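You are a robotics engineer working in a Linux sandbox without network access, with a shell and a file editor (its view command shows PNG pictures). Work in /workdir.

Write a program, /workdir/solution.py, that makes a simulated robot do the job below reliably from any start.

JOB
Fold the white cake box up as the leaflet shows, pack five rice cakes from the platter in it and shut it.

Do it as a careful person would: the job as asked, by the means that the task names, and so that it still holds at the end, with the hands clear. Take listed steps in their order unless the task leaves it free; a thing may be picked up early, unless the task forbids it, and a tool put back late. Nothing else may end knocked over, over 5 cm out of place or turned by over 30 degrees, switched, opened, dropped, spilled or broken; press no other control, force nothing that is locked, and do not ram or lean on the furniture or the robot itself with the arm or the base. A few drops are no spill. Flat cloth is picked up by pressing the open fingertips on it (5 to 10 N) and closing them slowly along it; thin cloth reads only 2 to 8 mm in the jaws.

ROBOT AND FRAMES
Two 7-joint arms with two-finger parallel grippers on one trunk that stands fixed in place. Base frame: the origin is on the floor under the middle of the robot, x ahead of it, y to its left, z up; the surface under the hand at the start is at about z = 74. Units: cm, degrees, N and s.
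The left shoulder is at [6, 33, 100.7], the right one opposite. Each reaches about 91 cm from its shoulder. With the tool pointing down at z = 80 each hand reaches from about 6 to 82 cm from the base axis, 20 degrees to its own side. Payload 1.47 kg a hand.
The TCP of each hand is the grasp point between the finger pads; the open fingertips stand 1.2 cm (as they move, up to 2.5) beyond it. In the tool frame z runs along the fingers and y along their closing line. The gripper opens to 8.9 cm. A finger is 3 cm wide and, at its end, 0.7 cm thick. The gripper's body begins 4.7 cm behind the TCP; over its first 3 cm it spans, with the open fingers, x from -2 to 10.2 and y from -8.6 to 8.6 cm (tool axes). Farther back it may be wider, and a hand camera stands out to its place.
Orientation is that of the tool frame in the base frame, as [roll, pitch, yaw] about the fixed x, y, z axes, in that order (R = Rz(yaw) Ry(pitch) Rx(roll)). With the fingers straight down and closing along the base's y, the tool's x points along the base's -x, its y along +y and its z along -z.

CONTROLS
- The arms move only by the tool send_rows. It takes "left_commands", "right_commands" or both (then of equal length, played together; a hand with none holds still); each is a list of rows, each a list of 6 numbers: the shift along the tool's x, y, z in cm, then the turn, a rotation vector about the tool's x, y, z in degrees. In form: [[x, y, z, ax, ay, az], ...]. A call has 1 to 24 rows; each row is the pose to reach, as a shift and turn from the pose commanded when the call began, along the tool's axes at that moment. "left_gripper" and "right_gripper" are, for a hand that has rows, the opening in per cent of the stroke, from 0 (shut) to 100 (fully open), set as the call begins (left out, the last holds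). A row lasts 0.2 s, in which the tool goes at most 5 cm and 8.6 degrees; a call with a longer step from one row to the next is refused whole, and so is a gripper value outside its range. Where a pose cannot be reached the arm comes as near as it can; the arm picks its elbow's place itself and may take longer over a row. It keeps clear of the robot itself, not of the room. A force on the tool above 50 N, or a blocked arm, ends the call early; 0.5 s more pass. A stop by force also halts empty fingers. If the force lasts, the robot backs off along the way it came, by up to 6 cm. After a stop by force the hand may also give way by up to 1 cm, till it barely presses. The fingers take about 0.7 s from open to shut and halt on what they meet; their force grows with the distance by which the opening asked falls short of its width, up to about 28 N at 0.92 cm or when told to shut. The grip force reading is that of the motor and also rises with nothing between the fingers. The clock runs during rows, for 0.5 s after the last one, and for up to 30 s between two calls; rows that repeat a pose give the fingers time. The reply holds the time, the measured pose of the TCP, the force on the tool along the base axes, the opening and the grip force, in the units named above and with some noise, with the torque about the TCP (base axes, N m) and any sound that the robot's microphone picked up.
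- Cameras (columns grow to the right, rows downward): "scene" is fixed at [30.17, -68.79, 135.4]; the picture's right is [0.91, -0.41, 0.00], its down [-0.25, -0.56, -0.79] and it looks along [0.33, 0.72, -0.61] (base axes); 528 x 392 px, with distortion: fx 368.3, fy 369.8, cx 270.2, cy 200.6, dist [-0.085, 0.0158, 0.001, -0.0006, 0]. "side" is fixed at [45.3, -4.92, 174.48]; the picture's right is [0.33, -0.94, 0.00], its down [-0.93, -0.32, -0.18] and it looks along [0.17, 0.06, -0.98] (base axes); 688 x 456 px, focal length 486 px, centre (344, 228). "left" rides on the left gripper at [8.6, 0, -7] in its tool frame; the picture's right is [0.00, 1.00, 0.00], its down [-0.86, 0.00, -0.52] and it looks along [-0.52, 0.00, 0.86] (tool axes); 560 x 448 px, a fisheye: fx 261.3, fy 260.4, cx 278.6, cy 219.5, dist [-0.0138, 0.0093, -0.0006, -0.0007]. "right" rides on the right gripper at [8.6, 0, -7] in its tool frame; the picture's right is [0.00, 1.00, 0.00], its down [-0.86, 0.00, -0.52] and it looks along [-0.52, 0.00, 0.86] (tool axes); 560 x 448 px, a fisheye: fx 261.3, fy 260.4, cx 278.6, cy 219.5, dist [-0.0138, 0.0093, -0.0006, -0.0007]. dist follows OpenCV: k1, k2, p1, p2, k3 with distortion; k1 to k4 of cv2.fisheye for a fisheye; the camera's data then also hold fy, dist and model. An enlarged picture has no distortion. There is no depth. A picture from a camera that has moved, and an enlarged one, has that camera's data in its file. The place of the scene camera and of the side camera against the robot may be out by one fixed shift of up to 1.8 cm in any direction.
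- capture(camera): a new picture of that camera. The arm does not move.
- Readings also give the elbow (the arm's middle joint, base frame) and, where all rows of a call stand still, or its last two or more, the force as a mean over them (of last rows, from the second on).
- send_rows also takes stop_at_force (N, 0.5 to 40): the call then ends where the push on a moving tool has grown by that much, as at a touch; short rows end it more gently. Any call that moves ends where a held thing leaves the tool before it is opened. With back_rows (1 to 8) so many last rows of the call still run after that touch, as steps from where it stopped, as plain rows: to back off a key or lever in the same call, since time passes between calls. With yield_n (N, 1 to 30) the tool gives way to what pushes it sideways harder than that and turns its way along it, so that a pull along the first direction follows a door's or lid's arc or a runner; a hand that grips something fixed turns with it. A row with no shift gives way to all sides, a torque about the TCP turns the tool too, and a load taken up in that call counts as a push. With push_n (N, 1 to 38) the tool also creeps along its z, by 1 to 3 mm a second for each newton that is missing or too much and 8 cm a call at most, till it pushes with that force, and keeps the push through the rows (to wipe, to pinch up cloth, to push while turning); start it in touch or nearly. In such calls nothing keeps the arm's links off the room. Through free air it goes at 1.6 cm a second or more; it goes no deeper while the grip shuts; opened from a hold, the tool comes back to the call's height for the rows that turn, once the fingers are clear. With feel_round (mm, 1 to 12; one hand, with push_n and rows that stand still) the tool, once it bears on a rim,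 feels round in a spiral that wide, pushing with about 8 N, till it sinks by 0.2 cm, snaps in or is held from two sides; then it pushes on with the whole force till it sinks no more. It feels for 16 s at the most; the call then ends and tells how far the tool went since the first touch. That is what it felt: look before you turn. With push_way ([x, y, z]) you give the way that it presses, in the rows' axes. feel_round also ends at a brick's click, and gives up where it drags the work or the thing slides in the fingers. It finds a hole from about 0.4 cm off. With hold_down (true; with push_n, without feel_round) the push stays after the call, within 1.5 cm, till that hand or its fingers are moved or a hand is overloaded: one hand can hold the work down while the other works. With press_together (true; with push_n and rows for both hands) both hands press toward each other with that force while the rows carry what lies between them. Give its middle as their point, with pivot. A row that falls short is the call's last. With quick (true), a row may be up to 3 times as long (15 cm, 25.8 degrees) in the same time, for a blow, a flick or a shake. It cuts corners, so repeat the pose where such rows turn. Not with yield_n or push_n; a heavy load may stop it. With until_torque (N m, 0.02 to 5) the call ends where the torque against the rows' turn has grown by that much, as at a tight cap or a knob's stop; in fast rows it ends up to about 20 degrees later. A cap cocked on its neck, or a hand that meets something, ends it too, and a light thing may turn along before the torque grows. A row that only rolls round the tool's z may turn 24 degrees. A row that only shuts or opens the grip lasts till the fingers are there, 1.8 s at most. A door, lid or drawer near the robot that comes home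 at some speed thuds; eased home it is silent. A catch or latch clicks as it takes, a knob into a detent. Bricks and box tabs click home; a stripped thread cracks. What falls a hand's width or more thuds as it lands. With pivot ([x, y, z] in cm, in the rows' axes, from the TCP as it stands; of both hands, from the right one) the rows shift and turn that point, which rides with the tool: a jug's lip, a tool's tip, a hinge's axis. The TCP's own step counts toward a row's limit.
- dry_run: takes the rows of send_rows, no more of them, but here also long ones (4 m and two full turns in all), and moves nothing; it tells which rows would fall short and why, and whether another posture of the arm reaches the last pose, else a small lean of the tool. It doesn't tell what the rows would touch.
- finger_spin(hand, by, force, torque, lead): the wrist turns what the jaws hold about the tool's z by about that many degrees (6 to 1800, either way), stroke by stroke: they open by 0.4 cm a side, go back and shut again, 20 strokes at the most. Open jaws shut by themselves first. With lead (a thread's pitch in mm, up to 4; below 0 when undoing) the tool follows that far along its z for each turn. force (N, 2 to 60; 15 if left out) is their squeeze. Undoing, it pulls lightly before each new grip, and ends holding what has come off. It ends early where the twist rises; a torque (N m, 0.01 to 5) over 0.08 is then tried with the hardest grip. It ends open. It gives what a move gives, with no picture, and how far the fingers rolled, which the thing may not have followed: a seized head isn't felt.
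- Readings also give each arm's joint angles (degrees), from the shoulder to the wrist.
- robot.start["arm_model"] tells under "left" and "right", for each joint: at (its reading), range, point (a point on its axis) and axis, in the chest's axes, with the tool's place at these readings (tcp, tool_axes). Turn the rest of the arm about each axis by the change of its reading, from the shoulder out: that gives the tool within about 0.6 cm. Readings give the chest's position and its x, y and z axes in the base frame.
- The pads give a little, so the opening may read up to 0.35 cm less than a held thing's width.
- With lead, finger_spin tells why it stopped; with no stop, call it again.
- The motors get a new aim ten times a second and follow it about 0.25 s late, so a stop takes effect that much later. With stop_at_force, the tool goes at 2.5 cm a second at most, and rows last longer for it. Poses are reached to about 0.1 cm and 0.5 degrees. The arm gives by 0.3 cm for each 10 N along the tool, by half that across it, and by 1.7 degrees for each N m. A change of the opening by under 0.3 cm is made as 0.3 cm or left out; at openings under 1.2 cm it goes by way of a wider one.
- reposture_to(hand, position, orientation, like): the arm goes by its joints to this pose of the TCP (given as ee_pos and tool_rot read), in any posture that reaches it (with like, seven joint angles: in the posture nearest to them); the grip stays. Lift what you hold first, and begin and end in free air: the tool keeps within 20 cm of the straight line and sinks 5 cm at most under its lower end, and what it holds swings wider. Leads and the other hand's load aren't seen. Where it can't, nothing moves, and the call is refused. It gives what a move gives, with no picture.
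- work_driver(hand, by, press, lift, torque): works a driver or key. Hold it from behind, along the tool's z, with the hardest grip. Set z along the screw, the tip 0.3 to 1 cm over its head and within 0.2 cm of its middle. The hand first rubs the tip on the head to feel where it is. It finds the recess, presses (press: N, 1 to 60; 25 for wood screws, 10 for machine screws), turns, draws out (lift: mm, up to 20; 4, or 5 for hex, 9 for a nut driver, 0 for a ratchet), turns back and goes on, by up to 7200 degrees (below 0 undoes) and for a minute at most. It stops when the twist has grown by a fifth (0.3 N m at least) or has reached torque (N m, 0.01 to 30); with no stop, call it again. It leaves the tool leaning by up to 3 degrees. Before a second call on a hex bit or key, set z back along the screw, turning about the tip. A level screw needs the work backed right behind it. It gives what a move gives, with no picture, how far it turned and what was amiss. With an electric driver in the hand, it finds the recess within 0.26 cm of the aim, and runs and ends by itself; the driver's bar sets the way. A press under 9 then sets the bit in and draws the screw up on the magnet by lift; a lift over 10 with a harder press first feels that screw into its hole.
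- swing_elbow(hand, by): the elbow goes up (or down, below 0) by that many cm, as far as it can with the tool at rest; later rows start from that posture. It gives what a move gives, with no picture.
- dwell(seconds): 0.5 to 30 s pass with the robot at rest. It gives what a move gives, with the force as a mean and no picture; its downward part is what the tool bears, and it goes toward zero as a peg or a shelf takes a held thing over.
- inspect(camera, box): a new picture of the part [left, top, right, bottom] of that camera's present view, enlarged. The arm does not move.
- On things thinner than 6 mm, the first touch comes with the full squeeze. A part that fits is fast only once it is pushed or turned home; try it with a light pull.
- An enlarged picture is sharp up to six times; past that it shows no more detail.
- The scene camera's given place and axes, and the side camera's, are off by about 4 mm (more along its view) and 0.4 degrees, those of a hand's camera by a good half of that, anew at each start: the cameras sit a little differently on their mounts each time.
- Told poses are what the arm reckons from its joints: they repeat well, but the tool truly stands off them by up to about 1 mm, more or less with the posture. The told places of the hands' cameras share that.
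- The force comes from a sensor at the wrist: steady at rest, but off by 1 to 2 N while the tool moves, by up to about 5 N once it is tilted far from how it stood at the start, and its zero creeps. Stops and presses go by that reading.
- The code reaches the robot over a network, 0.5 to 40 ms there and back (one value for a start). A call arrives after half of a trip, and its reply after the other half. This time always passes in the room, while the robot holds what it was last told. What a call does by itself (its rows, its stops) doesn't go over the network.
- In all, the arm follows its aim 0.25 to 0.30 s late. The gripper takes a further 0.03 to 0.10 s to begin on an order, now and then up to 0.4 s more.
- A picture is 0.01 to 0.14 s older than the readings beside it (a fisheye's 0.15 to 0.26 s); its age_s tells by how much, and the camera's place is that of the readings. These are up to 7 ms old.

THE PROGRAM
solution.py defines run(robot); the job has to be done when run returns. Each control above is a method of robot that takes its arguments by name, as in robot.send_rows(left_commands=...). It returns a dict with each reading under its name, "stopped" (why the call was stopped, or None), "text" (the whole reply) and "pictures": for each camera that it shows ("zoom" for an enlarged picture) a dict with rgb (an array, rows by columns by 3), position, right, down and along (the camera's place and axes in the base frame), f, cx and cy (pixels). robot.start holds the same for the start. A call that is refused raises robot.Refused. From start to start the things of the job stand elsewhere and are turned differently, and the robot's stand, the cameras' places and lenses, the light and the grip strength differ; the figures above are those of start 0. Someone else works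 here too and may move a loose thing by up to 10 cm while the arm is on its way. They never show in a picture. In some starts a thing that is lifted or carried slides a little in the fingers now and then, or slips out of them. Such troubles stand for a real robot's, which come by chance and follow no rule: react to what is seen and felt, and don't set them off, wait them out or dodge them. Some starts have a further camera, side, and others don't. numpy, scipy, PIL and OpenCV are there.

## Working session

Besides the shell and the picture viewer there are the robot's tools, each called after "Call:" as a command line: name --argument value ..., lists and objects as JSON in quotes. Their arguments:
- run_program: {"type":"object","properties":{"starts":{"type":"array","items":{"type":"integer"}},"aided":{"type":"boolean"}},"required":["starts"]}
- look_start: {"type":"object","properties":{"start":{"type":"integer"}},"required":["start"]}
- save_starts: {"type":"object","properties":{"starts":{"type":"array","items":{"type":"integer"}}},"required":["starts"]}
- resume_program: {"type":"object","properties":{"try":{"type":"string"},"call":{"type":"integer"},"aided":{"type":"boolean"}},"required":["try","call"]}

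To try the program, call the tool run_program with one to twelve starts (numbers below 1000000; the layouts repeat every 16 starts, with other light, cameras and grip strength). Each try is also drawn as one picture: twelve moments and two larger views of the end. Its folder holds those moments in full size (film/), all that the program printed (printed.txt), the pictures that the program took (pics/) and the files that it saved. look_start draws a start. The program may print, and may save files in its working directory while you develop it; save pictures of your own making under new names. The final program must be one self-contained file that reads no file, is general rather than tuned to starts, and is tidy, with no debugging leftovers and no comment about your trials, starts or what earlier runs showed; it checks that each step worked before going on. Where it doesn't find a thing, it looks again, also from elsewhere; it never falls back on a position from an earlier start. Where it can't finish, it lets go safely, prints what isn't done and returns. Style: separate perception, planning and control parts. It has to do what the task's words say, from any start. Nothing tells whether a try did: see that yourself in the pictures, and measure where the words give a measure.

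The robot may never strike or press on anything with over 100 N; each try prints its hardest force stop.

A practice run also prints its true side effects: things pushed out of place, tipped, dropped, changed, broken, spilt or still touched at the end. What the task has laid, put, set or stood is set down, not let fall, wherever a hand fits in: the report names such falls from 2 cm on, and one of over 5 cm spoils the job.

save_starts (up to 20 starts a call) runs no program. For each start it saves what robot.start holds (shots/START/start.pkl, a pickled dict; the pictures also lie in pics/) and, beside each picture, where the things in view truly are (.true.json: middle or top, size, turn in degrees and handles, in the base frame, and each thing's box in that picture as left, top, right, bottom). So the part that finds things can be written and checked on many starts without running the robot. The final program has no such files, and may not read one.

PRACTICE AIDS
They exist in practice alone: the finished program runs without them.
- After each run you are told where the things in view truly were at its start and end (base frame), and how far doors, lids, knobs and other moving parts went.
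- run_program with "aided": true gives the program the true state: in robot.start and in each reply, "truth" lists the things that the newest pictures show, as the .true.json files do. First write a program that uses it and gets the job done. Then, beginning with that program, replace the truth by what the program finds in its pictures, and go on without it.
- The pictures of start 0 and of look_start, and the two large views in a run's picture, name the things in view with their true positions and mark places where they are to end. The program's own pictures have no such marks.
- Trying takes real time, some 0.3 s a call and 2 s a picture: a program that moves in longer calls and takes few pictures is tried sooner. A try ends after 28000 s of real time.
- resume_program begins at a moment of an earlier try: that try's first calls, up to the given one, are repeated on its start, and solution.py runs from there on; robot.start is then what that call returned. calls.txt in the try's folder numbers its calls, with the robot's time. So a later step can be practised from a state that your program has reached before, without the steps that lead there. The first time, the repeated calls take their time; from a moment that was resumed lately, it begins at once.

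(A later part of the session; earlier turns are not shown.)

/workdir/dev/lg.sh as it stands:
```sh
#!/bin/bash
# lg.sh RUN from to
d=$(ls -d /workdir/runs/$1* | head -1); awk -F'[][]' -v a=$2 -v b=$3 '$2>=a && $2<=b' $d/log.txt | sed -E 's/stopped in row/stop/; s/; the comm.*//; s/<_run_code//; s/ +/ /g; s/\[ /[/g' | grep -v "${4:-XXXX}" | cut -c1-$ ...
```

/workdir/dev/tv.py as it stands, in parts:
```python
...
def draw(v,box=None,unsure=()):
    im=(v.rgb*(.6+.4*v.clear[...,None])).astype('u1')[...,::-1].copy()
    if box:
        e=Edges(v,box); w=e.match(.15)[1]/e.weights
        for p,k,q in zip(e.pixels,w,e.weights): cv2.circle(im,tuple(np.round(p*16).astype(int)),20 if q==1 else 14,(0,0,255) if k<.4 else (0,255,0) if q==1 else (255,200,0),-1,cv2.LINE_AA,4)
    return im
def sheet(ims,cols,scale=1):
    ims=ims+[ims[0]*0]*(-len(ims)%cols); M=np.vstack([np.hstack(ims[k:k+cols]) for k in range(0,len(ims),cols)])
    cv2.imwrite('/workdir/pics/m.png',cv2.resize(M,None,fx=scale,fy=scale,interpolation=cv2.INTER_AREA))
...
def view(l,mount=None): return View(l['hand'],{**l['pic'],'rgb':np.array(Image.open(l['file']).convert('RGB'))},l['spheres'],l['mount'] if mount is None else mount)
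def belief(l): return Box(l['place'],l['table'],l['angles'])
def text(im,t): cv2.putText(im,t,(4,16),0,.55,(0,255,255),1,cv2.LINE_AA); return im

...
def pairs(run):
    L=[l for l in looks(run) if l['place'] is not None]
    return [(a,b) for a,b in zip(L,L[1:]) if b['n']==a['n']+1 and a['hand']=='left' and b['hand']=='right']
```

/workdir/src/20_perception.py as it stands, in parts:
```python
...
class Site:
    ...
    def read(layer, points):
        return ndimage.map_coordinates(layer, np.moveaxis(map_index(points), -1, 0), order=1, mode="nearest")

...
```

```bash
cd /workdir; sed -n 230,500p src/50_job.py; cat dev/build.py dev/dbg.py dev/ed.py dev/tv.py
```

```text
        self.engage(team, 20)
        self.expect(name, {name: 87})
        self.follow(hand, fold.sweeping(), 0.9)
        self.follow(hand, [fold.pressed(fold.pressing)] * 2, 0.9, fold.pressing)
        self.arms.wait(CREASE_TIME)
        self.disengage(hand)

    def roll_front(self):
        self.bring_to(FOLDING_PLACE)
        team = self.planner.choose_team(self.box, [RollOver(flip) for flip in (1, -1)], (0, 5.5))
        hand, roll = team.hand, team.task
        self.engage(team, 30)
        self.unsure.add("front")
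        if self.box.angles["front"] < 14:
            self.lift_edge(hand, roll, 11, 7)
            self.follow(hand, [roll.pad(roll.width + 0.8, 1.3), roll.start], 0.6)
            self.lift_edge(hand, roll, 11, 24)
            self.follow(hand, roll.curling(), 0.6)
            self.arms.wait(6)
            self.follow(hand, roll.letting_go(), 1.2)
        self.follow(hand, roll.straddling()[:1], 2, roll.STRADDLE)
        self.follow(hand, roll.straddling(), 0.7)
        for pose, opening in roll.rolling():
            self.follow(hand, [pose], 0.4, opening, turn=3)
        self.lock_front(hand, roll)
        self.disengage(hand)

    def lock_front(self, hand, roll):
        """Pinch the double wall shut, ever lower, then press its tabs into their slots."""
        for height in (1.0, 0.45, 0.45, 0.45):
            self.follow(hand, [roll.pinch(height, 3)] * 2, 0.4, 3)
            self.follow(hand, [roll.pinch(height, 1)] * 4, 0.5, 0)
            width = self.arms.opening(hand)
            self.arms.grip(hand, 3)
            if abs(width - WALL_TOP - CARD) < 0.25:
                break
        else:
            raise Setback("the inner wall doesn't go down")
        self.expect("front", {**LOCKED_FRONT, ("side", 1): 89, ("side", -1): 89})
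        self.follow(hand, [roll.on_rim(0, 1)], 1.5)
        for across in (0, 4.7, -4.7):
            self.follow(hand, [roll.on_rim(across, 1)] * 3, 1.5, 0)
            self.follow(hand, [roll.on_rim(across, -0.25)] * 2 + [roll.on_rim(across, 1)], 0.4)
            if self.arms.clicks >= 2:
                break

    def fold_wing(self, side):
        self.bring_to(CLOSING_PLACE)
        self.fold_by_edge(self.edge_team(("wing", side), TUCK, (-4.5 * side, 22)), 165, 93)

    def fold_flap(self):
        self.bring_to(CLOSING_PLACE)
        self.fold_by_edge(self.edge_team("flap", TUCK, (0, 16.5)), 116, 64)

    def lid_team(self, tasks):
        self.bring_to(CLOSING_PLACE)
        return self.planner.choose_team(self.box.folded({"back": 89, "lid": 0}), tasks, (0, -1))

    def lift_lid(self):
        team = self.lid_team([FlapLift(flip, self.box.angles["back"], self.box.angles["lid"]) for flip in (1, -1)])
        hand, lift = team.hand, team.task
        self.engage(team, 20)
        self.follow(hand, [lift.gripping()] * 3, 0.5, 0)
        if self.arms.opening(hand) < CARD / 2:
            raise Setback("the flap isn't between the fingers")
        self.expect("back", {"back": 16})
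        self.follow(hand, lift.lifting(), 0.6)
        self.arms.wait(6)
        self.follow(hand, lift.easing(), 1.2)
        self.arms.grip(hand, 3)
        self.disengage(hand)

    def raise_lid(self):
        team = self.lid_team([LidPush(1), LidPush(-1)])
        hand, push = team.hand, team.task
        self.engage(team, 20)
        self.expect("back", {"back": 36})
        self.follow(hand, push.standing_up(), 1.5)
        self.arms.wait(CREASE_TIME)
        self.follow(hand, push.standing_up()[:1:-1], 1.5)
        self.disengage(hand)

    def shut_lid(self):
        self.bring_to(CLOSING_PLACE)
        hand, push, tuck = self.planner.choose_pair(self.box, [LidFork(1), LidFork(-1)], [FlapTuck(1), FlapTuck(-1)])
        arms, helper = self.arms, OTHER[hand]
        self.engage(Team(hand, push, tuck.start, 0), 15)
        self.expect("back", {"back": 89, "lid": 91 - tuck.SLOPE})
        self.follow(hand, push.standing_up(), 1.5)
        self.follow(hand, [push.lowering(92)], 1, push.FORK)
        self.feel(hand, [push.lowering(slope) for slope in (80, 70, 60, 50, 42, 34, tuck.SLOPE)], 15)
        arms.withdraw(helper)
        self.follow(helper, tuck.above_flap()[:1] * 2, 2)
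        self.confirm()
        self.follow(helper, tuck.above_flap(), 2)
        self.follow(helper, [tuck.tucking(tuck.SLOPE, droop) for droop in range(0, 101, 20)], 0.5)
        slopes, poses = zip(*tuck.guiding())
        if not arms.move({hand: [self.box.pose(push.lowering(slope)) for slope in slopes],
                          helper: [self.box.pose(pose) for pose in poses]}, stop_at_force=15):
            raise Setback("the lid is caught")
        arms.withdraw(helper, 10)
        self.expect("back", {**SHUT_LID, "flap": 90, ("wing", 1): 90, ("wing", -1): 90})
        self.feel(hand, [push.lowering(slope) for slope in (6, 3, 0, -1)], 20, 0.4)
        arms.wait(CREASE_TIME)
        arms.withdraw(hand, 18)
        self.inspect()

    def is_shut(self):
        hidden = not any(self.box.holds(cake) for cake in self.cakes_in(self.views))
        return hidden and self.stands("back", 80) and self.stands("lid", 175 - self.box.angles["back"])

    # ---- packing

    def cakes_in(self, views):
        """All cakes that some views show."""
        cakes = []
        for view in views:
            cakes += [cake for cake in find_cakes(view, self.box, self.planner.site)
                      if all(norm(cake - other) > 0.7 * CAKE_WIDTH for other in cakes)]
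        return cakes

    def count_packed(self):
        self.look_at(self.box.origin, ["left"])
        self.inspect()
        cakes = self.cakes_in(self.views[:1])
        self.packed = [self.box.to_box(cake) for cake in cakes if self.box.holds(cake, WALL_CLEARANCE)]

    def find_loose_cake(self):
        """A cake that isn't packed, on the platter or wherever it has got to, and the cakes round it."""
        site = self.planner.site
        for look in (lambda: [self.look_at(site.platter)], lambda: self.go_to(OVERLOOK) or HANDS,
                     lambda: [self.look_at(self.box.origin)], lambda: self.go_to(LOOKOUT) or HANDS):
            views = [self.view(hand) for hand in look()]
            site.track_platter(views, self.box)
            cakes = self.cakes_in(views)
            loose = [cake for cake in cakes if not self.box.holds(cake, WALL_CLEARANCE)]
            if loose:
                cake = min(loose, key=lambda cake: cake[0])
                return cake, [other for other in cakes if other is not cake]
        raise Setback("no cake is seen")

    def take_cake(self):
        arms = self.arms
        cake, others = self.find_loose_cake()
        hand, grip = self.planner.choose_grip(self.box, cake, others)
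        self.go_to({hand: hover(grip), OTHER[hand]: LOOKOUT[OTHER[hand]]}, {hand: 6.5})
        for back in (HOVER, 2.8):
            arms.move({hand: [hover(grip, back)] * 2}, 2)
            seen = min(self.cakes_in([self.view(hand)]), key=lambda seen: norm(seen - cake), default=None)
            if seen is None or norm(seen - cake) > 1.5:
                raise Setback("the cake has moved")
            grip, cake = grip.shifted(seen - cake), seen
        if not arms.move({hand: [hover(grip, 2.4), grip]}, 0.3, stop_at_force=3):
            raise Setback("a finger met something beside the cake")
        arms.grip_softly(hand, CAKE_WIDTH, CAKE_SQUASH)
        arms.carrier = hand

    def check_carried(self):
        arms = self.arms
        if arms.carrier and not cake_in_hand(self.view(arms.carrier), arms.pose(arms.carrier)):
            arms.carrier = None
            raise Setback("the cake isn't between the fingers")

    def set_down(self, pose):
        """Lower the carried cake to a pose in the base frame, or until it stands, and let go."""
        arms, hand = self.arms, self.arms.carrier
        arms.move({hand: [pose.shifted(-0.1 * Z)]}, 0.4, stop_at_force=3)
        if arms.pose(hand).p[2] > pose.p[2] + 1.2:
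            raise Setback("the cake met something on its way down")
        arms.carrier = None
        arms.grip(hand, 5.2)
        arms.withdraw(hand, 9)

    def pack_cake(self):
        arms = self.arms
        if not arms.carrier:
            self.take_cake()
        hand = arms.carrier
        place = self.planner.cake_place(self.box, [self.box.to_base(cake) for cake in self.packed])
        goal = self.planner.choose_release(self.box, hand, place, arms.roll(hand))
        way = self.planner.carrying(hand, self.box, arms.aim[hand], self.box.pose(goal), arms.roll(hand))
        arms.move({hand: way[:1] * 2}, 1)
        self.check_carried()
        arms.move({hand: way + way[-1:]}, 2.5)
        self.check_carried()
        self.confirm()
        self.set_down(self.box.pose(goal))
        self.count_packed()

    # ---- after a setback, and at the end

    def recover(self):
        """Let go of the box and see anew how everything stands."""
        if self.box:
            self.release()
            if self.stands("back", 5):
                self.unsure.add("back")
            self.go_to(OVERLOOK)
            self.inspect()
            if self.stands("back", 25) and not self.stands("lid", 25) and not self.arms.carrier:
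                self.count_packed()

    def stand_clear(self):
        """Put down what is held and take both hands away."""
        arms = self.arms
        if arms.carrier:
            pose = arms.aim[arms.carrier]
            arms.move({arms.carrier: [pose.shifted(Z * (self.box.table + 3 - pose.p[2]))]}, 0.4, stop_at_force=3)
            self.set_down(arms.aim[arms.carrier])
        if self.box:
            self.release()
            self.go_to(OVERLOOK)

    def hands_clear(self):
        return all(self.arms.pose(hand).p[2] > OVERLOOK[hand].p[2] - 5 for hand in HANDS)


class Step(NamedTuple):
    name: str
    action: object
    done: object


def plan_steps(job):
    def fold(name, action, crease, least):
        return Step(name, action, partial(job.stands, crease, least))

    sides, ends = {1: "right", -1: "left"}, {-1: "front", 1: "back"}
    steps = [Step("find the blank and the platter", job.survey, lambda: job.box is not None)]
    steps += [Step(f"fold up side wall {n}", job.fold_side, lambda n=n: len(job.sides_up()) >= n) for n in (1, 2)]
    steps += [fold(f"fold in the {sides[s]} {ends[end]} ear", partial(job.fold_ear, s, end), ("ear", s, end), 70)
              for end in ends for s in sides]
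    steps += [fold("roll the front wall over its ears", job.roll_front, "front", 85)]
    steps += [fold(f"fold in the {sides[s]} wing", partial(job.fold_wing, s), ("wing", s), 86) for s in sides]
    steps += [fold("fold in the flap", job.fold_flap, "flap", 50), fold("lift the lid", job.lift_lid, "back", 9),
              fold("raise the lid", job.raise_lid, "back", 27)]
    steps += [Step(f"pack cake {n}", job.pack_cake, lambda n=n: len(job.packed) >= n) for n in range(1, CAKES + 1)]
    return steps + [Step("shut the lid", job.shut_lid, job.is_shut)]


def attempt(job, step):
    """Try a step until it is seen to be done."""
    troubled = False
    for _ in range(TRIES):
        try:
            if troubled:
                job.recover()
            troubled = False
            if not step.done():
                step.action()
            if step.done():
                return True
        except Setback as setback:
            print(f"{step.name}: {setback}")
            troubled = True
    return False


def run(robot):
    job = Job(robot)
    left = list(itertools.dropwhile(partial(attempt, job), plan_steps(job)))
    attempt(job, Step("take the hands away", job.stand_clear, job.hands_clear))
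    print("Not done: " + "; ".join(step.name for step in left) if left else "The box is folded, packed and shut.")
"""build.py [final] [resume=RUN:STEP] [last=N] [retry=0] [extra=file]"""
import sys,glob,pickle,zlib,base64
a=dict((x.split('=')+[1])[:2] for x in sys.argv[1:])
s='\n\n'.join(open(f).read().rstrip('\n')+'\n' for f in sorted(glob.glob('/workdir/src/*.py')))
if 'final' not in a:
    R=''
    if 'resume' in a:
        r,st=a['resume'].split(':'); d=sorted(glob.glob(f'/workdir/runs/{r}*'))[0]
        b=pickle.loads(zlib.decompress(open(d+'/states.z','rb').read()))[int(st)]; R=base64.b64encode(zlib.compress(b)).decode()
        print('resume',d.split('/')[-1],'call',pickle.loads(b)['n'])
    s+=f"\nRESUME={R!r}\nLAST={a.get('last',99)}\nRETRY={a.get('retry',1)}\n"+open('/workdir/dev/dbg.py').read()
    if 'extra' in a: s+=open(a['extra']).read()
compile(s,'solution.py','exec'); open('/workdir/solution.py','w').write(s)


# ---------------------------------------------------------------- development harness
import pickle, time, base64, zlib, traceback
np.set_printoptions(suppress=True, linewidth=200, precision=2)
DBG = dict(n=0, T={}, fresh={}, looks=[], log=open('log.txt', 'w'), cakes=[])
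SD = {1: 'right', -1: 'left'}
TN = {'front': 'front wall', 'top': 'wall top', 'inner': 'inner wall', 'back': 'back wall', 'lid': 'lid', 'flap': 'lid flap'}
for s_ in SD:
    TN['side', s_] = SD[s_] + ' side'; TN['wing', s_] = SD[s_] + ' lid wing'
    TN['ear', s_, 1] = SD[s_] + ' back ear'; TN['ear', s_, -1] = SD[s_] + ' front ear'
def log(*a): print(f"[{DBG['n']}]", *a, file=DBG['log'], flush=True)
def note(r):
    if r.get('truth'):
        for t in r['truth']:
            k = t['name'].replace('white cake box', '').strip() or 'box'; DBG['T'][k] = t; DBG['fresh'][k] = DBG['n']
        c = [t['centre'] for t in r['truth'] if t['name'] == 'rice cake']
        if c: DBG['cakes'] = c
def tang(): return {k: DBG['T'][v]['now'] for k, v in TN.items() if 'now' in DBG['T'].get(v, {})}
def short(k): return k if isinstance(k, str) else k[0][0] + ''.join('+-'[x < 0] for x in k[1:])
def angs(a): return ' '.join(f"{short(k)}={v:.0f}" for k, v in a.items() if abs(v) > 2)
def chg():
    a = tang(); o = DBG.get('old', {}); DBG['old'] = {k: v if abs(v - o.get(k, 0)) > 1.5 else o.get(k, 0) for k, v in a.items()}
    t = DBG['T'].get('box', {}).get('tilt', 0)
    return ' '.join(f"{short(k)}={v:.0f}" for k, v in a.items() if abs(v - o.get(k, 0)) > 1.5) + (f' TILT {t}' if t else '')
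_call = Arms.call
def call(self, control, **kw):
    try: r = _call(self, control, **kw)
    except Setback as e: log('REFUSED', e); raise
    DBG['n'] += 1; note(r)
    ex = [l for l in r['text'].split('\n') if not l.startswith(('clock', 'left_', 'right_', 'chest', 'truth')) and 'joints allow' not in l and 'so far' not in l]
    if control in ('send_rows', 'dwell'):
        hs = [h for h in HANDS if h + '_commands' in kw or control == 'dwell']; B = JOB.box
        f = sys._getframe(1); st = []
        while f: st.append(f.f_code.co_name); f = f.f_back
        log('   ', '<'.join([x for x in st if x not in ('send', 'move', 'run', '<module>', 'follow', 'call', 'attempt')][:2]), *[f"{h[0]} p{B.to_box(self.pose(h).p) if B else ''} F{(self.force(h) @ B.axes).round(1) if B else ''} w{self.opening(h)}/{self.readings[h + '_grasp_force']}" for h in hs], *(['H%.0f' % self.force(self.holder)[2]] if self.holder and self.holder not in hs else []), chg(), '!! ' + ' | '.join(ex)[:200] if ex else '')
    return r
Arms.call = call
_view = View.__init__
def view_init(self, hand, picture, spheres, mount):
    _view(self, hand, picture, spheres, mount)
    B = JOB.box
    DBG['looks'].append(dict(n=DBG['n'], hand=hand, pic={k: v for k, v in picture.items() if k != 'rgb'}, spheres=spheres, mount=mount, step=DBG.get('step'),
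        place=B and B.place, table=B and B.table, angles=B and dict(B.angles), unsure=set(JOB.unsure), tbox=DBG['T'].get('box'), tang=tang(), cakes=DBG['cakes'], platter=DBG['T'].get('platter')))
View.__init__ = view_init
def err():
    t = DBG['T'].get('box'); B = JOB.box
    return '' if not t or not B else f"err {np.r_[B.place[:2] - t['centre'][:2], wrap(B.place[2] - t['yaw'])].round(1)} true {t['centre']} {t['yaw']} tilt {t['tilt']}"
_fit = fit_box
def fit_box(*a, **k):
    r = _fit(*a, **k); DBG.setdefault('fits', []).append('%.2f/%.0f' % r[1:]); return r
def wrapm(cls, name, after):
    old = getattr(cls, name)
    def new(self, *a, **k):
        r = old(self, *a, **k); after(self, r, *a, **k); return r
    setattr(cls, name, new)
wrapm(Job, 'locate', lambda s, r, *a, **k: log('  look moved %.2f' % r, *DBG.pop('fits', ''), s.box.place, err()))
_lf = likeliest_fold
def likeliest_fold(*a):
    r = _lf(*a); log('  fold', angs({k: r[0].angles[k] for k in a[2][0]}), 'clear %.0f' % r[1], 'true', angs({k: v for k, v in tang().items() if k in a[2][0]})); return r
_ch = cake_in_hand
def cake_in_hand(*a):
    r = _ch(*a); log('  in hand', r); return r
_fc = find_cakes
def find_cakes(v, *a):
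    r = _fc(v, *a); log('  cakes', v.hand, *[c[:2].round(1) for c in r], 'err', *['%.1f' % min([norm(c[:2] - t[:2]) for t in DBG['cakes']] + [99]) for c in r]); return r
_si = Setback.__init__
def si(self, *a):
    _si(self, *a); log('SETBACK', *a, DBG.pop('fits', ''))
Setback.__init__ = si
wrapm(Planner, 'choose_team', lambda s, r, *a: log('  team', r.hand, getattr(r.task, 'name', ''), '%.1f' % r.margin))
wrapm(Planner, 'routes', lambda s, r, *a: log('  route gap %.1f' % r[0], [(h, len(p)) for h, p in r[1]]))
import sys
def state(job): return dict(mounts=job.mounts, box=job.box and (job.box.place, job.box.table, job.box.angles), unsure=job.unsure, packed=job.packed, clicks=job.arms.clicks, aim={h: tuple(p) for h, p in job.arms.aim.items()}, site=job.planner and job.planner.site.__dict__)
def run(robot):
    global JOB
    job = JOB = Job(robot); note(robot.start); first = 0
    if RESUME:
        s = pickle.loads(zlib.decompress(base64.b64decode(RESUME))); first = s['step']; DBG['n'] = s['n']
        job.mounts, job.unsure, job.packed, job.arms.clicks = s['mounts'], s['unsure'], s['packed'], s['clicks']; job.box = Box(*s['box'])
        site = Site.__new__(Site); site.__dict__.update(s['site']); job.planner = Planner(site)
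    steps = plan_steps(job)
    if 'experiment' in globals(): steps = [None] * first + [Step('experiment', partial(experiment, job), None)] + (steps[first + 1:] if globals().get('GO_ON') else [])
    t0 = time.time(); states = {}
    try:
        for i, step in list(enumerate(steps))[first:LAST]:
            name = step.name
            DBG['step'] = i; states[i] = pickle.dumps(dict(state(job), step=i, n=DBG['n'])); log('=== step', i, name)
            if RETRY and step.done:
                if not attempt(job, step): print('FAILED', i, name); break
            else: step.action()
            log('=== done', i, err(), 'belief', angs(job.box.angles), 'true', angs(tang()), 'clicks', job.arms.clicks)
        else: states[i + 1] = pickle.dumps(dict(state(job), step=i + 1, n=DBG['n']))
        if LAST > 90: attempt(job, Step('away', job.stand_clear, job.hands_clear))
    except Exception as e:
        print('step', i, name, 'call', DBG['n'], repr(e)[:200]); log(traceback.format_exc())
    print('calls', DBG['n'], 'real %.0f s' % (time.time() - t0), 'clicks', job.arms.clicks, angs(tang()))
    pickle.dump(DBG['looks'], open('looks.pkl', 'wb')); open('states.z', 'wb').write(zlib.compress(pickle.dumps(states)))
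def sub(f,a,b):
    f={'G':'00_geometry','B':'10_box','M':'15_arm','P':'20_perception','L':'30_planning','A':'40_arms','J':'50_job'}.get(f,f); f=f'/workdir/src/{f}.py' if '/' not in f else f
    s=open(f).read(); assert s.count(a)==1,(f,a,s.count(a)); open(f,'w').write(s.replace(a,b))
def span(f,a,b,new):
    f={'G':'00_geometry','B':'10_box','M':'15_arm','P':'20_perception','L':'30_planning','A':'40_arms','J':'50_job'}.get(f,f); f=f'/workdir/src/{f}.py' if '/' not in f else f
    s=open(f).read(); assert s.count(a)==1,(f,a,s.count(a)); i=s.index(a); j=s.index(b,i+len(a)) if b else len(s); open(f,'w').write(s[:i]+new+s[j:])
import pickle,json,sys,time,glob
for f in sorted(glob.glob('/workdir/src/[012]*.py')): exec(open(f).read())
np.set_printoptions(suppress=True,linewidth=200,precision=2)
def spheres_of(s):
    return np.vstack([Postures(h,[Pose(np.array(s[h+'_ee_pos']),Rotation.from_euler('xyz',s[h+'_tool_rot'],degrees=True).as_matrix())],s[h+'_gripper_width']).spheres[0] for h in HANDS])
def start(i):
    s=pickle.load(open(f'/workdir/shots/{i}/start.pkl','rb')); T={}; C=[]
    for c in s['pictures']:
        for t in json.load(open(f'/workdir/shots/{i}/pics/000_{c}.true.json'))['things']:
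            T[t['name']]=t
            if t['name']=='rice cake': C.append(t['centre'])
    return [View(h,s['pictures'][h],spheres_of(s),np.zeros(6)) for h in HANDS],T,np.array(C)
def draw(v,box=None,unsure=()):
    im=(v.rgb*(.6+.4*v.clear[...,None])).astype('u1')[...,::-1].copy()
    if box:
        e=Edges(v,box); w=e.match(.15)[1]/e.weights
        for p,k,q in zip(e.pixels,w,e.weights): cv2.circle(im,tuple(np.round(p*16).astype(int)),20 if q==1 else 14,(0,0,255) if k<.4 else (0,255,0) if q==1 else (255,200,0),-1,cv2.LINE_AA,4)
    return im
def sheet(ims,cols,scale=1):
    ims=ims+[ims[0]*0]*(-len(ims)%cols); M=np.vstack([np.hstack(ims[k:k+cols]) for k in range(0,len(ims),cols)])
    cv2.imwrite('/workdir/pics/m.png',cv2.resize(M,None,fx=scale,fy=scale,interpolation=cv2.INTER_AREA))
from PIL import Image
def looks(run):
    run=str(run)
    d=sorted(glob.glob(f'/workdir/runs/{run}*'))[0]; L=pickle.load(open(d+'/looks.pkl','rb'))
    fs={}
    for f in sorted(glob.glob(d+'/pics/*_left.json')+glob.glob(d+'/pics/*_right.json')):
        j=json.load(open(f)); fs.setdefault(tuple(np.round(j['position'],1)),[]).append((f,j))
    allf=[x for v in fs.values() for x in v]; used=set()
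    for l in L:
        c=sorted([(round(float(norm(np.array(j['position'])-l['pic']['position'])),1),f in used,f) for f,j in allf if f.endswith(l['hand']+'.json')],key=lambda x:(x[0]>.1,x[1],x[2]))
        l['file']=c[0][2][:-4]+'png'; used.add(c[0][2]); l['run']=run
    return L
def view(l,mount=None): return View(l['hand'],{**l['pic'],'rgb':np.array(Image.open(l['file']).convert('RGB'))},l['spheres'],l['mount'] if mount is None else mount)
def belief(l): return Box(l['place'],l['table'],l['angles'])
def text(im,t): cv2.putText(im,t,(4,16),0,.55,(0,255,255),1,cv2.LINE_AA); return im

def truebox(l):
    t=l['tbox']; return Box([*t['centre'][:2],t['yaw']],l['table'],l['tang'])
def pairs(run):
    L=[l for l in looks(run) if l['place'] is not None]
    return [(a,b) for a,b in zip(L,L[1:]) if b['n']==a['n']+1 and a['hand']=='left' and b['hand']=='right']
```

```bash
cd /workdir; for r in 065_start8 065_start15; do echo "#### $r"; W=190 bash dev/lg.sh $r 0 200 | grep -vE "travel<|route gap" | awk '/step 2/{p=1} p' | head -50; done
```

```text
#### 065_start8
[39] === step 2 fold up side wall 2
[45] look moved 0.40 0.76/70 [60.84 -8.79 204.5 ] err [-0.3 -0.2 0.5] true [61.1, -8.6, 74.1] -156.0 tilt 0
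[46] descend<bring_to l p[8.96 -0.04 11.42] F[-0.4 -0.4 -0.1] w4.0/0.0 
[47] feel<descend l p[8.99 0.01 4.35] F[-0.4 -0.2 -0.1] w4.0/0.0 
[48] bring_to<fold_side l p[8.69 -0.08 4.48] F[-0.2 0.1 0. ] w0.28/24.8 s+=90 
[49] bring_to<fold_side l p[20.62 -8.32 4.45] F[-0.4 -0.8 1.3] w0.28/25.3 
[50] grip<bring_to l p[8.68 0.01 4.42] F[-0.1 -0.3 -0.1] w4.0/0.0 s+=84 
[51] withdraw<disengage l p[8.67 -0.02 11.44] F[-0.1 -0.5 -0.3] w4.0/0.0 
[53] look moved 0.22 0.78/81 [46.81 -12.06 165.14] err [-0.2 -0.2 0.1] true [47.0, -11.9, 74.2] 165.0 tilt 0
[53] team right ('side', -1) 2.8
[57] look moved 0.10 0.69/23 [46.73 -12.05 165.03] err [-0.3 -0.2 0. ] true [47.0, -11.9, 74.2] 165.0 tilt 0
[58] descend<engage l p[7.84 -0.06 9.79] F[-0.7 -0.1 -0.7] w0.0/22.7 
[59] feel<descend l p[4.74 -0.09 3.5 ] F[-0.8 -0.1 -0.7] w0.0/23.0 
[60] press<engage l p[4.68 0.01 2.97] F[0.6 -1.4 6. ] w0.0/22.1 
[61] press<engage l p[4.66 0.03 2.94] F[4.5 -5.7 18.9] w0.0/21.7 
[62] press<engage l p[4.65 0.05 2.93] F[6.9 -6.7 24.1] w0.0/22.3 
[64] look moved 0.17 0.70/12 [46.87 -12.14 165.06] err [-0.2 -0.1 0.1] true [47.1, -12.0, 74.1] 165.0 tilt 0
[65] descend<engage r p[-11.94 0.01 10.23] F[-0.1 -0.1 -0.2] w5.96/0.0 H24 
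[66] feel<descend r p[-11.46 -0.04 3.26] F[-0.2 -0.1 -0.1] w5.96/0.0 H23 
[67] lift_edge<fold_by_edge r p[-11.39 -0.06 2.38] F[-0.1 -0.1 -0.3] w5.96/0.1 H24 
[68] lift_edge<fold_by_edge r p[-11.33 -0.08 2.3 ] F[0. -0.1 -0.2] w5.96/0.0 H23 
[69] lift_edge<fold_by_edge r p[-11.4 -0.05 2.22] F[-0.2 -0.1 0.9] w5.96/0.1 H23 
[70] lift_edge<fold_by_edge r p[-11.39 -0.06 2.22] F[-0.9 -0.4 1.1] w5.96/0.1 H23 
[71] lift_edge<fold_by_edge r p[-11.4 -0.06 2.2 ] F[-0.1 0.3 3.1] w5.96/0.4 H23 
[72] lift_edge<fold_by_edge r p[-10.48 0.2 2.35] F[-15.5 -0.3 -0.2] w6.24/8.1 H24 s-=3 
[73] lift_edge<fold_by_edge r p[-8.08 -0.06 5.92] F[-0. 0.1 -0.3] w5.96/0.1 H23 s-=18 
[73] SETBACK the edge slipped off the finger 
[74] withdraw<release r p[-8.63 0.03 13.9 ] F[-0.3 -0.2 -0.4] w5.96/0.1 H23 
[75] withdraw<release l p[8.08 -0.12 8.75] F[-0.5 0.1 -0.8] w0.0/22.9 
[76] withdraw<release l p[11.27 -0.08 15.96] F[-0.8 -0. -0.9] w0.0/21.8 
[81] look moved 0.11 0.78/116 [46.84 -12.19 164.79] err [-0.1 -0.1 -0.2] true [46.9, -12.1, 74.1] 165.0 tilt 0
[81] fold s-=18 clear 175 true s-=18
[81] team right ('side', -1) 2.8
[86] look moved 0.17 0.70/20 [46.7 -12.25 164.74] err [-0.2 -0.2 -0.3] true [46.9, -12.1, 74.1] 165.0 tilt 0
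[87] descend<engage l p[7.96 -0.03 9.78] F[-0.6 -0.4 -1.1] w0.0/22.8 
[88] feel<descend l p[4.83 0.01 3.53] F[-0.5 -0.1 -0.8] w0.0/23.2 
[89] press<engage l p[4.75 0.08 2.96] F[1.6 -1.6 5.5] w0.0/21.9 
[90] press<engage l p[4.75 0.08 2.93] F[5.1 -5. 18.5] w0.0/21.4 
[91] press<engage l p[4.74 0.11 2.92] F[7.1 -6.7 23.9] w0.0/22.0 
[93] SETBACK the box isn't seen ['0.63/4', '0.64/4', '0.64/4']
[94] withdraw<release l p[7.97 -0.03 8.75] F[-0.6 -0.1 -1.1] w0.0/23.3 
[95] withdraw<release l p[11.22 -0.01 15.95] F[-0.6 -0.1 -1.2] w0.0/22.5 
[100] look moved 0.20 0.84/147 [46.89 -12.27 164.8 ] err [-0. -0.2 -0.2] true [46.9, -12.1, 74.1] 165.0 tilt 0
[100] team right ('side', -1) 2.8
[105] look moved 0.21 0.71/18 [46.69 -12.34 164.83] err [-0.2 -0.2 -0.2] true [46.9, -12.1, 74.1] 165.0 tilt 0
[106] descend<engage l p[7.86 -0.1 9.75] F[-0.6 -0.3 -0.8] w0.0/22.4 
[107] feel<descend l p[4.73 -0.08 3.54] F[-0.4 -0.2 -0.9] w0.0/22.9 
[108] press<engage l p[4.66 0. 2.96] F[1.1 -1.6 5.7] w0.0/22.2 
[109] press<engage l p[4.6 0.07 2.93] F[4.4 -5.6 17.9] w0.0/22.0 
[110] press<engage l p[4.57 0.1 2.92] F[6.3 -7. 24.8] w0.0/21.9 
#### 065_start15
[40] === step 2 fold up side wall 2
[44] look moved 0.28 0.69/68 [37.19 -17.78 300.18] err [-0.1 0. 0.2] true [37.3, -17.8, 74.1] -60.0 tilt 0
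[45] descend<bring_to r p[8.96 0.05 11.42] F[-0.1 0.3 -0.1] w4.0/0.0 
[46] feel<descend r p[8.99 -0.05 4.44] F[0. -0.1 -0.1] w4.0/0.1 
[47] bring_to<fold_side r p[8.69 -0.05 4.53] F[0.1 0.3 0.1] w0.29/24.8 s+=91 
[48] bring_to<fold_side r p[2.87 -2.08 4.52] F[1. -0.3 3. ] w0.29/25.0 
[49] bring_to<fold_side r p[-6.17 5.4 4.52] F[0.3 -1.7 6.6] w0.29/24.3 
[50] grip<bring_to r p[8.57 -0.06 4.52] F[-0. 0.1 0.1] w4.0/0.0 s+=85 
[51] withdraw<disengage r p[8.6 -0.05 11.34] F[0. -0.1 -0.1] w4.0/0.1 
[53] look moved 0.43 0.79/45 [46.73 -12.07 164.28] err [-0.4 0. -0.7] true [47.1, -12.1, 74.2] 165.0 tilt 0
[53] team right ('side', -1) 2.8
[60] look moved 0.32 0.72/20 [46.9 -12.25 164.64] err [-0.2 -0.1 -0.4] true [47.1, -12.1, 74.2] 165.0 tilt 0
[61] descend<engage l p[7.96 0.01 9.8 ] F[0.4 0.2 -0.3] w0.0/23.0 
[62] feel<descend l p[4.75 0.01 3.54] F[0.8 1.3 -0.1] w0.0/23.1 
[63] press<engage l p[4.7 0.06 2.98] F[2.1 -0.8 6.2] w0.0/21.9 
[64] press<engage l p[4.67 0.07 2.95] F[6.8 -4.4 18.5] w0.0/21.9 
[65] press<engage l p[4.63 0.11 2.94] F[8.4 -5.5 25.6] w0.0/22.2 
[67] SETBACK the box isn't seen ['0.72/5', '0.73/6', '0.73/6']
[68] withdraw<release l p[8. -0.05 8.74] F[0.4 0.4 -0.6] w0.0/22.3 
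[69] withdraw<release l p[11.09 -0.05 16.01] F[0.1 0.7 -0.1] w0.0/22.3 
[74] look moved 0.08 0.84/153 [46.97 -12.24 164.72] err [-0.1 -0. -0.3] true [47.1, -12.2, 74.1] 165.0 tilt 0
[74] team right ('side', -1) 2.8
[79] look moved 0.11 0.70/15 [46.93 -12.35 164.73] err [-0.2 -0.1 -0.3] true [47.1, -12.2, 74.1] 165.0 tilt 0
[80] descend<engage l p[7.96 -0.01 9.81] F[0.5 0.2 -0.5] w0.0/22.6 
[81] feel<descend l p[4.74 0. 3.51] F[-0.1 0.4 -0.7] w0.0/22.0 
[82] press<engage l p[4.71 0.05 2.98] F[2.9 -1.5 6.4] w0.0/22.3 
[83] press<engage l p[4.67 0.08 2.95] F[6.3 -4.6 18.5] w0.0/21.8 
[84] press<engage l p[4.63 0.14 2.94] F[8.2 -5.8 24. ] w0.0/22.3 
[86] look moved 0.13 0.73/6 0.72/7 [47.03 -12.43 164.72] err [-0.2 -0.1 -0.3] true [47.2, -12.3, 74.1] 165.0 tilt 0
[87] descend<engage r p[-11.96 -0.05 10.14] F[0. 0.2 -0.4] w6.0/0.1 H24 
[88] feel<descend r p[-11.39 -0.04 3.18] F[-0.1 -0. 0.4] w6.0/0.1 H23 
[89] lift_edge<fold_by_edge r p[-11.28 -0.09 2.28] F[0.1 -0.2 -0.3] w6.0/0.2 H24 
[90] lift_edge<fold_by_edge r p[-11.3 -0.03 2.17] F[0.4 -0.1 0.1] w6.0/0.0 H23 
[91] lift_edge<fold_by_edge r p[-11.31 -0.04 2.12] F[0.5 0. 2.8] w6.0/0.1 H23 
[92] lift_edge<fold_by_edge r p[-10.39 0.17 2.4 ] F[-15.4 -0.3 0.2] w6.27/8.4 H24 s-=4 
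[93] lift_edge<fold_by_edge r p[-8. -0.01 5.69] F[-0.2 -0.1 0. ] w6.0/0.1 H23 s-=20 
[93] SETBACK the edge slipped off the finger 
[94] withdraw<release r p[-8.63 -0.01 13.72] F[0. 0. -0.1] w6.0/0.0 H23 
[95] withdraw<release l p[8.04 -0.11 8.75] F[0.3 0.3 -0.6] w0.0/23.1 
[96] withdraw<release l p[11.25 -0.08 16.05] F[0.4 0.5 -0.4] w0.0/22.2 
[101] look moved 0.19 0.79/122 [46.91 -12.43 164.41] err [-0.1 -0. -0.6] true [47.0, -12.4, 74.1] 165.0 tilt 0
[101] fold s-=20 clear 177 true s-=20
[101] team right ('side', -1) 2.8
[106] look moved 0.14 0.66/17 [46.81 -12.51 164.45] err [-0.2 -0.1 -0.5] true [47.0, -12.4, 74.1] 165.0 tilt 0
[107] descend<engage l p[7.94 -0.02 9.76] F[0.7 0.2 -0.3] w0.0/22.8 
[108] feel<descend l p[4.7 -0.09 3.5 ] F[0.3 0.6 -0.4] w0.0/22.4 
[109] press<engage l p[4.69 -0.05 2.96] F[3.3 -1.3 7.1] w0.0/21.7 
[110] press<engage l p[4.63 -0.01 2.93] F[7. -4.2 18.9] w0.0/22.2 
[111] press<engage l p[4.58 0.03 2.95] F[8.9 -5.6 24.2] w0.0/21.5 
[113] SETBACK the box isn't seen ['0.68/5', '0.68/5', '0.68/5']
```

```bash
cd /workdir; cat > dev/tc.py <<'E'
exec(open('/workdir/dev/tv.py').read())
ims=[]
for run,n in (('065_start8',92),('065_start15',66)):
    for a,b in pairs(run):
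        if a['n']==n:
            for l in (a,b): ims.append(text(draw(view(l),belief(l)),f"{run} {l['n']} {l['hand']}"))
sheet(ims,2,0.9)
E
python3 dev/tc.py; grep -h "look moved" runs/058*/log.txt runs/059*/log.txt runs/065*/log.txt | grep -oE "[01]\.[0-9]+/[0-9]+ \[" | tr -d '[' | awk -F/ '{print $2+0}' | sort -n | awk '{a[NR]=$1} END{print NR, a[1],a[int(NR*.01)],a[int(NR*.02)],a[int(NR*.05)],a[int(NR*.1)],a[int(NR*.5)]}'; grep -h "isn't seen" runs/05[89]*/log.txt runs/06*/log.txt | cut -c1-150 | head -30
```

```text
936 3 8 9 12 16 43
[158] SETBACK the state of the box isn't seen 
[168] SETBACK the state of the box isn't seen 
[178] SETBACK the state of the box isn't seen 
[188] SETBACK the state of the box isn't seen 
[198] SETBACK the state of the box isn't seen 
[92] SETBACK the box isn't seen ['0.51/32', '0.51/32', '0.51/32']
[82] SETBACK the box isn't seen ['0.31/6', '0.32/6', '0.33/6', '0.31/6', '0.33/6', '0.31/6']
[376] SETBACK the box isn't seen ['0.42/30', '0.43/33', '0.43/33']
[67] SETBACK the box isn't seen ['0.72/5', '0.73/6', '0.73/6']
[113] SETBACK the box isn't seen ['0.68/5', '0.68/5', '0.68/5']
[133] SETBACK the box isn't seen ['0.66/5', '0.66/5', '0.66/5']
[152] SETBACK the box isn't seen ['0.67/5', '0.67/5', '0.67/5']
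[171] SETBACK the box isn't seen ['0.68/5', '0.67/5', '0.67/5']
[93] SETBACK the box isn't seen ['0.63/4', '0.64/4', '0.64/4']
[112] SETBACK the box isn't seen ['0.65/4', '0.65/4', '0.65/4', '0.65/4', '0.65/4']
[131] SETBACK the box isn't seen ['0.63/4', '0.64/4', '0.64/4']
[150] SETBACK the box isn't seen ['0.64/3', '0.65/4', '0.65/4']
[169] SETBACK the box isn't seen ['0.66/4', '0.67/4', '0.67/4']
```

View /workdir/pics/m.png

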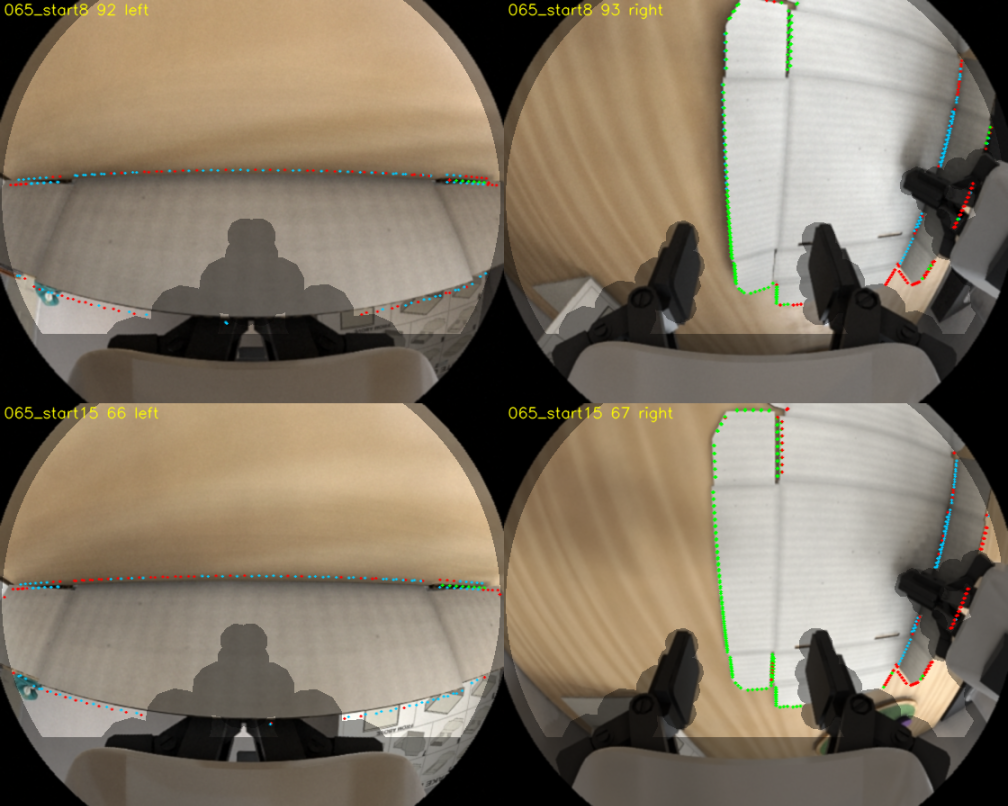

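```bash
cd /workdir; W=170 bash dev/lg.sh 059_start5 74 90 "travel<"; W=170 bash dev/lg.sh 059_start5 366 384 "travel<"; cat > dev/tc.py <<'E'
exec(open('/workdir/dev/tv.py').read())
ims=[]
for run,n in (('059_start5',81),('059_start5',375)):
    for a,b in pairs(run):
        if a['n']==n:
            for l in (a,b): ims.append(text(draw(view(l),belief(l)),f"{run} {l['n']} {l['hand']}"))
sheet(ims,2,0.9)
E
python3 dev/tc.py
```

```text
[74] fold_by_edge<fold_side l p[11.16 0.02 2.56] F[-0. -0.2 0.1] w6.0/0.1 H19 s+=18 
[75] fold_by_edge<fold_side l p[6.43 0.2 4.83] F[4.2 0.4 2.1] w6.08/2.5 H19 s+=78 
[76] fold_by_edge<fold_side l p[4.17 0.06 5.26] F[4.2 -2.8 7.8] w2.56/2.2 H18 s+=139 e++=-7 e+-=-7 
[77] wait<fold_by_edge l p[4.13 0.07 5.14] F[3.4 -2.1 6.7] w2.56/2.0 r p[-4.86 -0.07 2.92] F[-3.6 0.4 18.5] w0.0/22.3 s+=140 e++=-12 e+-=-12 
[78] fold_by_edge<fold_side l p[9.45 0.02 6.14] F[-0.3 -0.3 0.2] w2.48/0.0 H19 s+=83 e++=-1 e+-=-1 
[79] withdraw<disengage l p[9.89 0.07 13.13] F[0.4 -0.4 -0.1] w2.48/0.1 H19 
[80] withdraw<disengage r p[-6.89 0.16 8.1 ] F[-0.3 -0.3 -0.6] w0.0/23.2 
[82] SETBACK the box isn't seen ['0.31/6', '0.32/6', '0.33/6', '0.31/6', '0.33/6', '0.31/6']
[82] route gap 4.3 [('left', 17), ('right', 8)]
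[86] look moved 0.40 0.84/122 [47.51 -12.3 166.22] err [-0.2 0. 0.2] true [47.7, -12.3, 74.1] 166.0 tilt 0
[86] fold s+=86 clear 64 true s+=83
[86] === done 2 err [-0.2 0. 0.2] true [47.7, -12.3, 74.1] 166.0 tilt 0 belief s+=86 s-=82 true s+=83 s-=84 clicks 0
[86] === step 3 fold in the right front ear
[86] team left 3.1
[86] route gap 5.1 [('left', 16), ('right', 7)]
[90] look moved 0.10 0.51/60 0.52/61 0.52/61 [47.55 -12.32 166.53] err [-0.2 -0. 0.5] true [47.7, -12.3, 74.1] 166.0 tilt 0
[366] look moved 0.30 0.50/20 0.50/21 0.50/21 [47.64 -3.49 166.58] err [-0.3 0. 0.6] true [47.9, -3.5, 74.2] 166.0 tilt 0
[367] descend<engage r p[-10.67 22.03 10.14] F[-0.1 -0. 0. ] w6.0/0.1 H26 
[368] feel<descend r p[-10.13 21.95 3.15] F[0. 0. 0.1] w6.0/0.0 H26 
[369] fold_by_edge<fold_wing r p[-6.13 21.99 4.57] F[-4.2 0.7 2.3] w6.12/2.4 H26 w-=80 
[370] fold_by_edge<fold_wing r p[-4.5 21.98 3.93] F[-0. 1. 4.2] w2.52/0.1 H26 w-=155 
[371] wait<fold_by_edge l p[4.3 22.13 2.78] F[6.1 -7.4 25.3] w0.0/22.6 r p[-4.45 21.99 3.88] F[0.1 0.9 3.7] w2.52/0.1 
[372] fold_by_edge<fold_wing r p[-8.21 22.06 5.54] F[-0.1 0.2 0. ] w2.52/0.1 H26 w-=93 
[373] withdraw<disengage r p[-8.73 21.98 12.54] F[0.1 -0.1 -0.2] w2.52/0.0 H26 
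[374] withdraw<disengage l p[7.16 21.86 7.3 ] F[0.1 0.3 -0.8] w0.0/20.8 
[376] SETBACK the box isn't seen ['0.42/30', '0.43/33', '0.43/33']
[376] route gap 1.7 [('left', 20), ('right', 14)]
[382] look moved 0.24 0.72/139 [47.71 -3.34 166.22] err [-0.1 0.1 0.2] true [47.8, -3.4, 74.2] 166.0 tilt 0
[382] fold w-=94 clear 30 true w-=93
[382] === done 9 err [-0.1 0.1 0.2] true [47.8, -3.4, 74.2] 166.0 tilt 0 belief front=91 top=79 inner=95 s+=91 w+=93 e++=87 e+-=86 s-=88 w-=94 e-+=86 e--=86 true front=90
[382] === step 10 fold in the flap
[382] team right flap 1.7
[382] route gap 2.2 [('left', 16), ('right', 9)]
```

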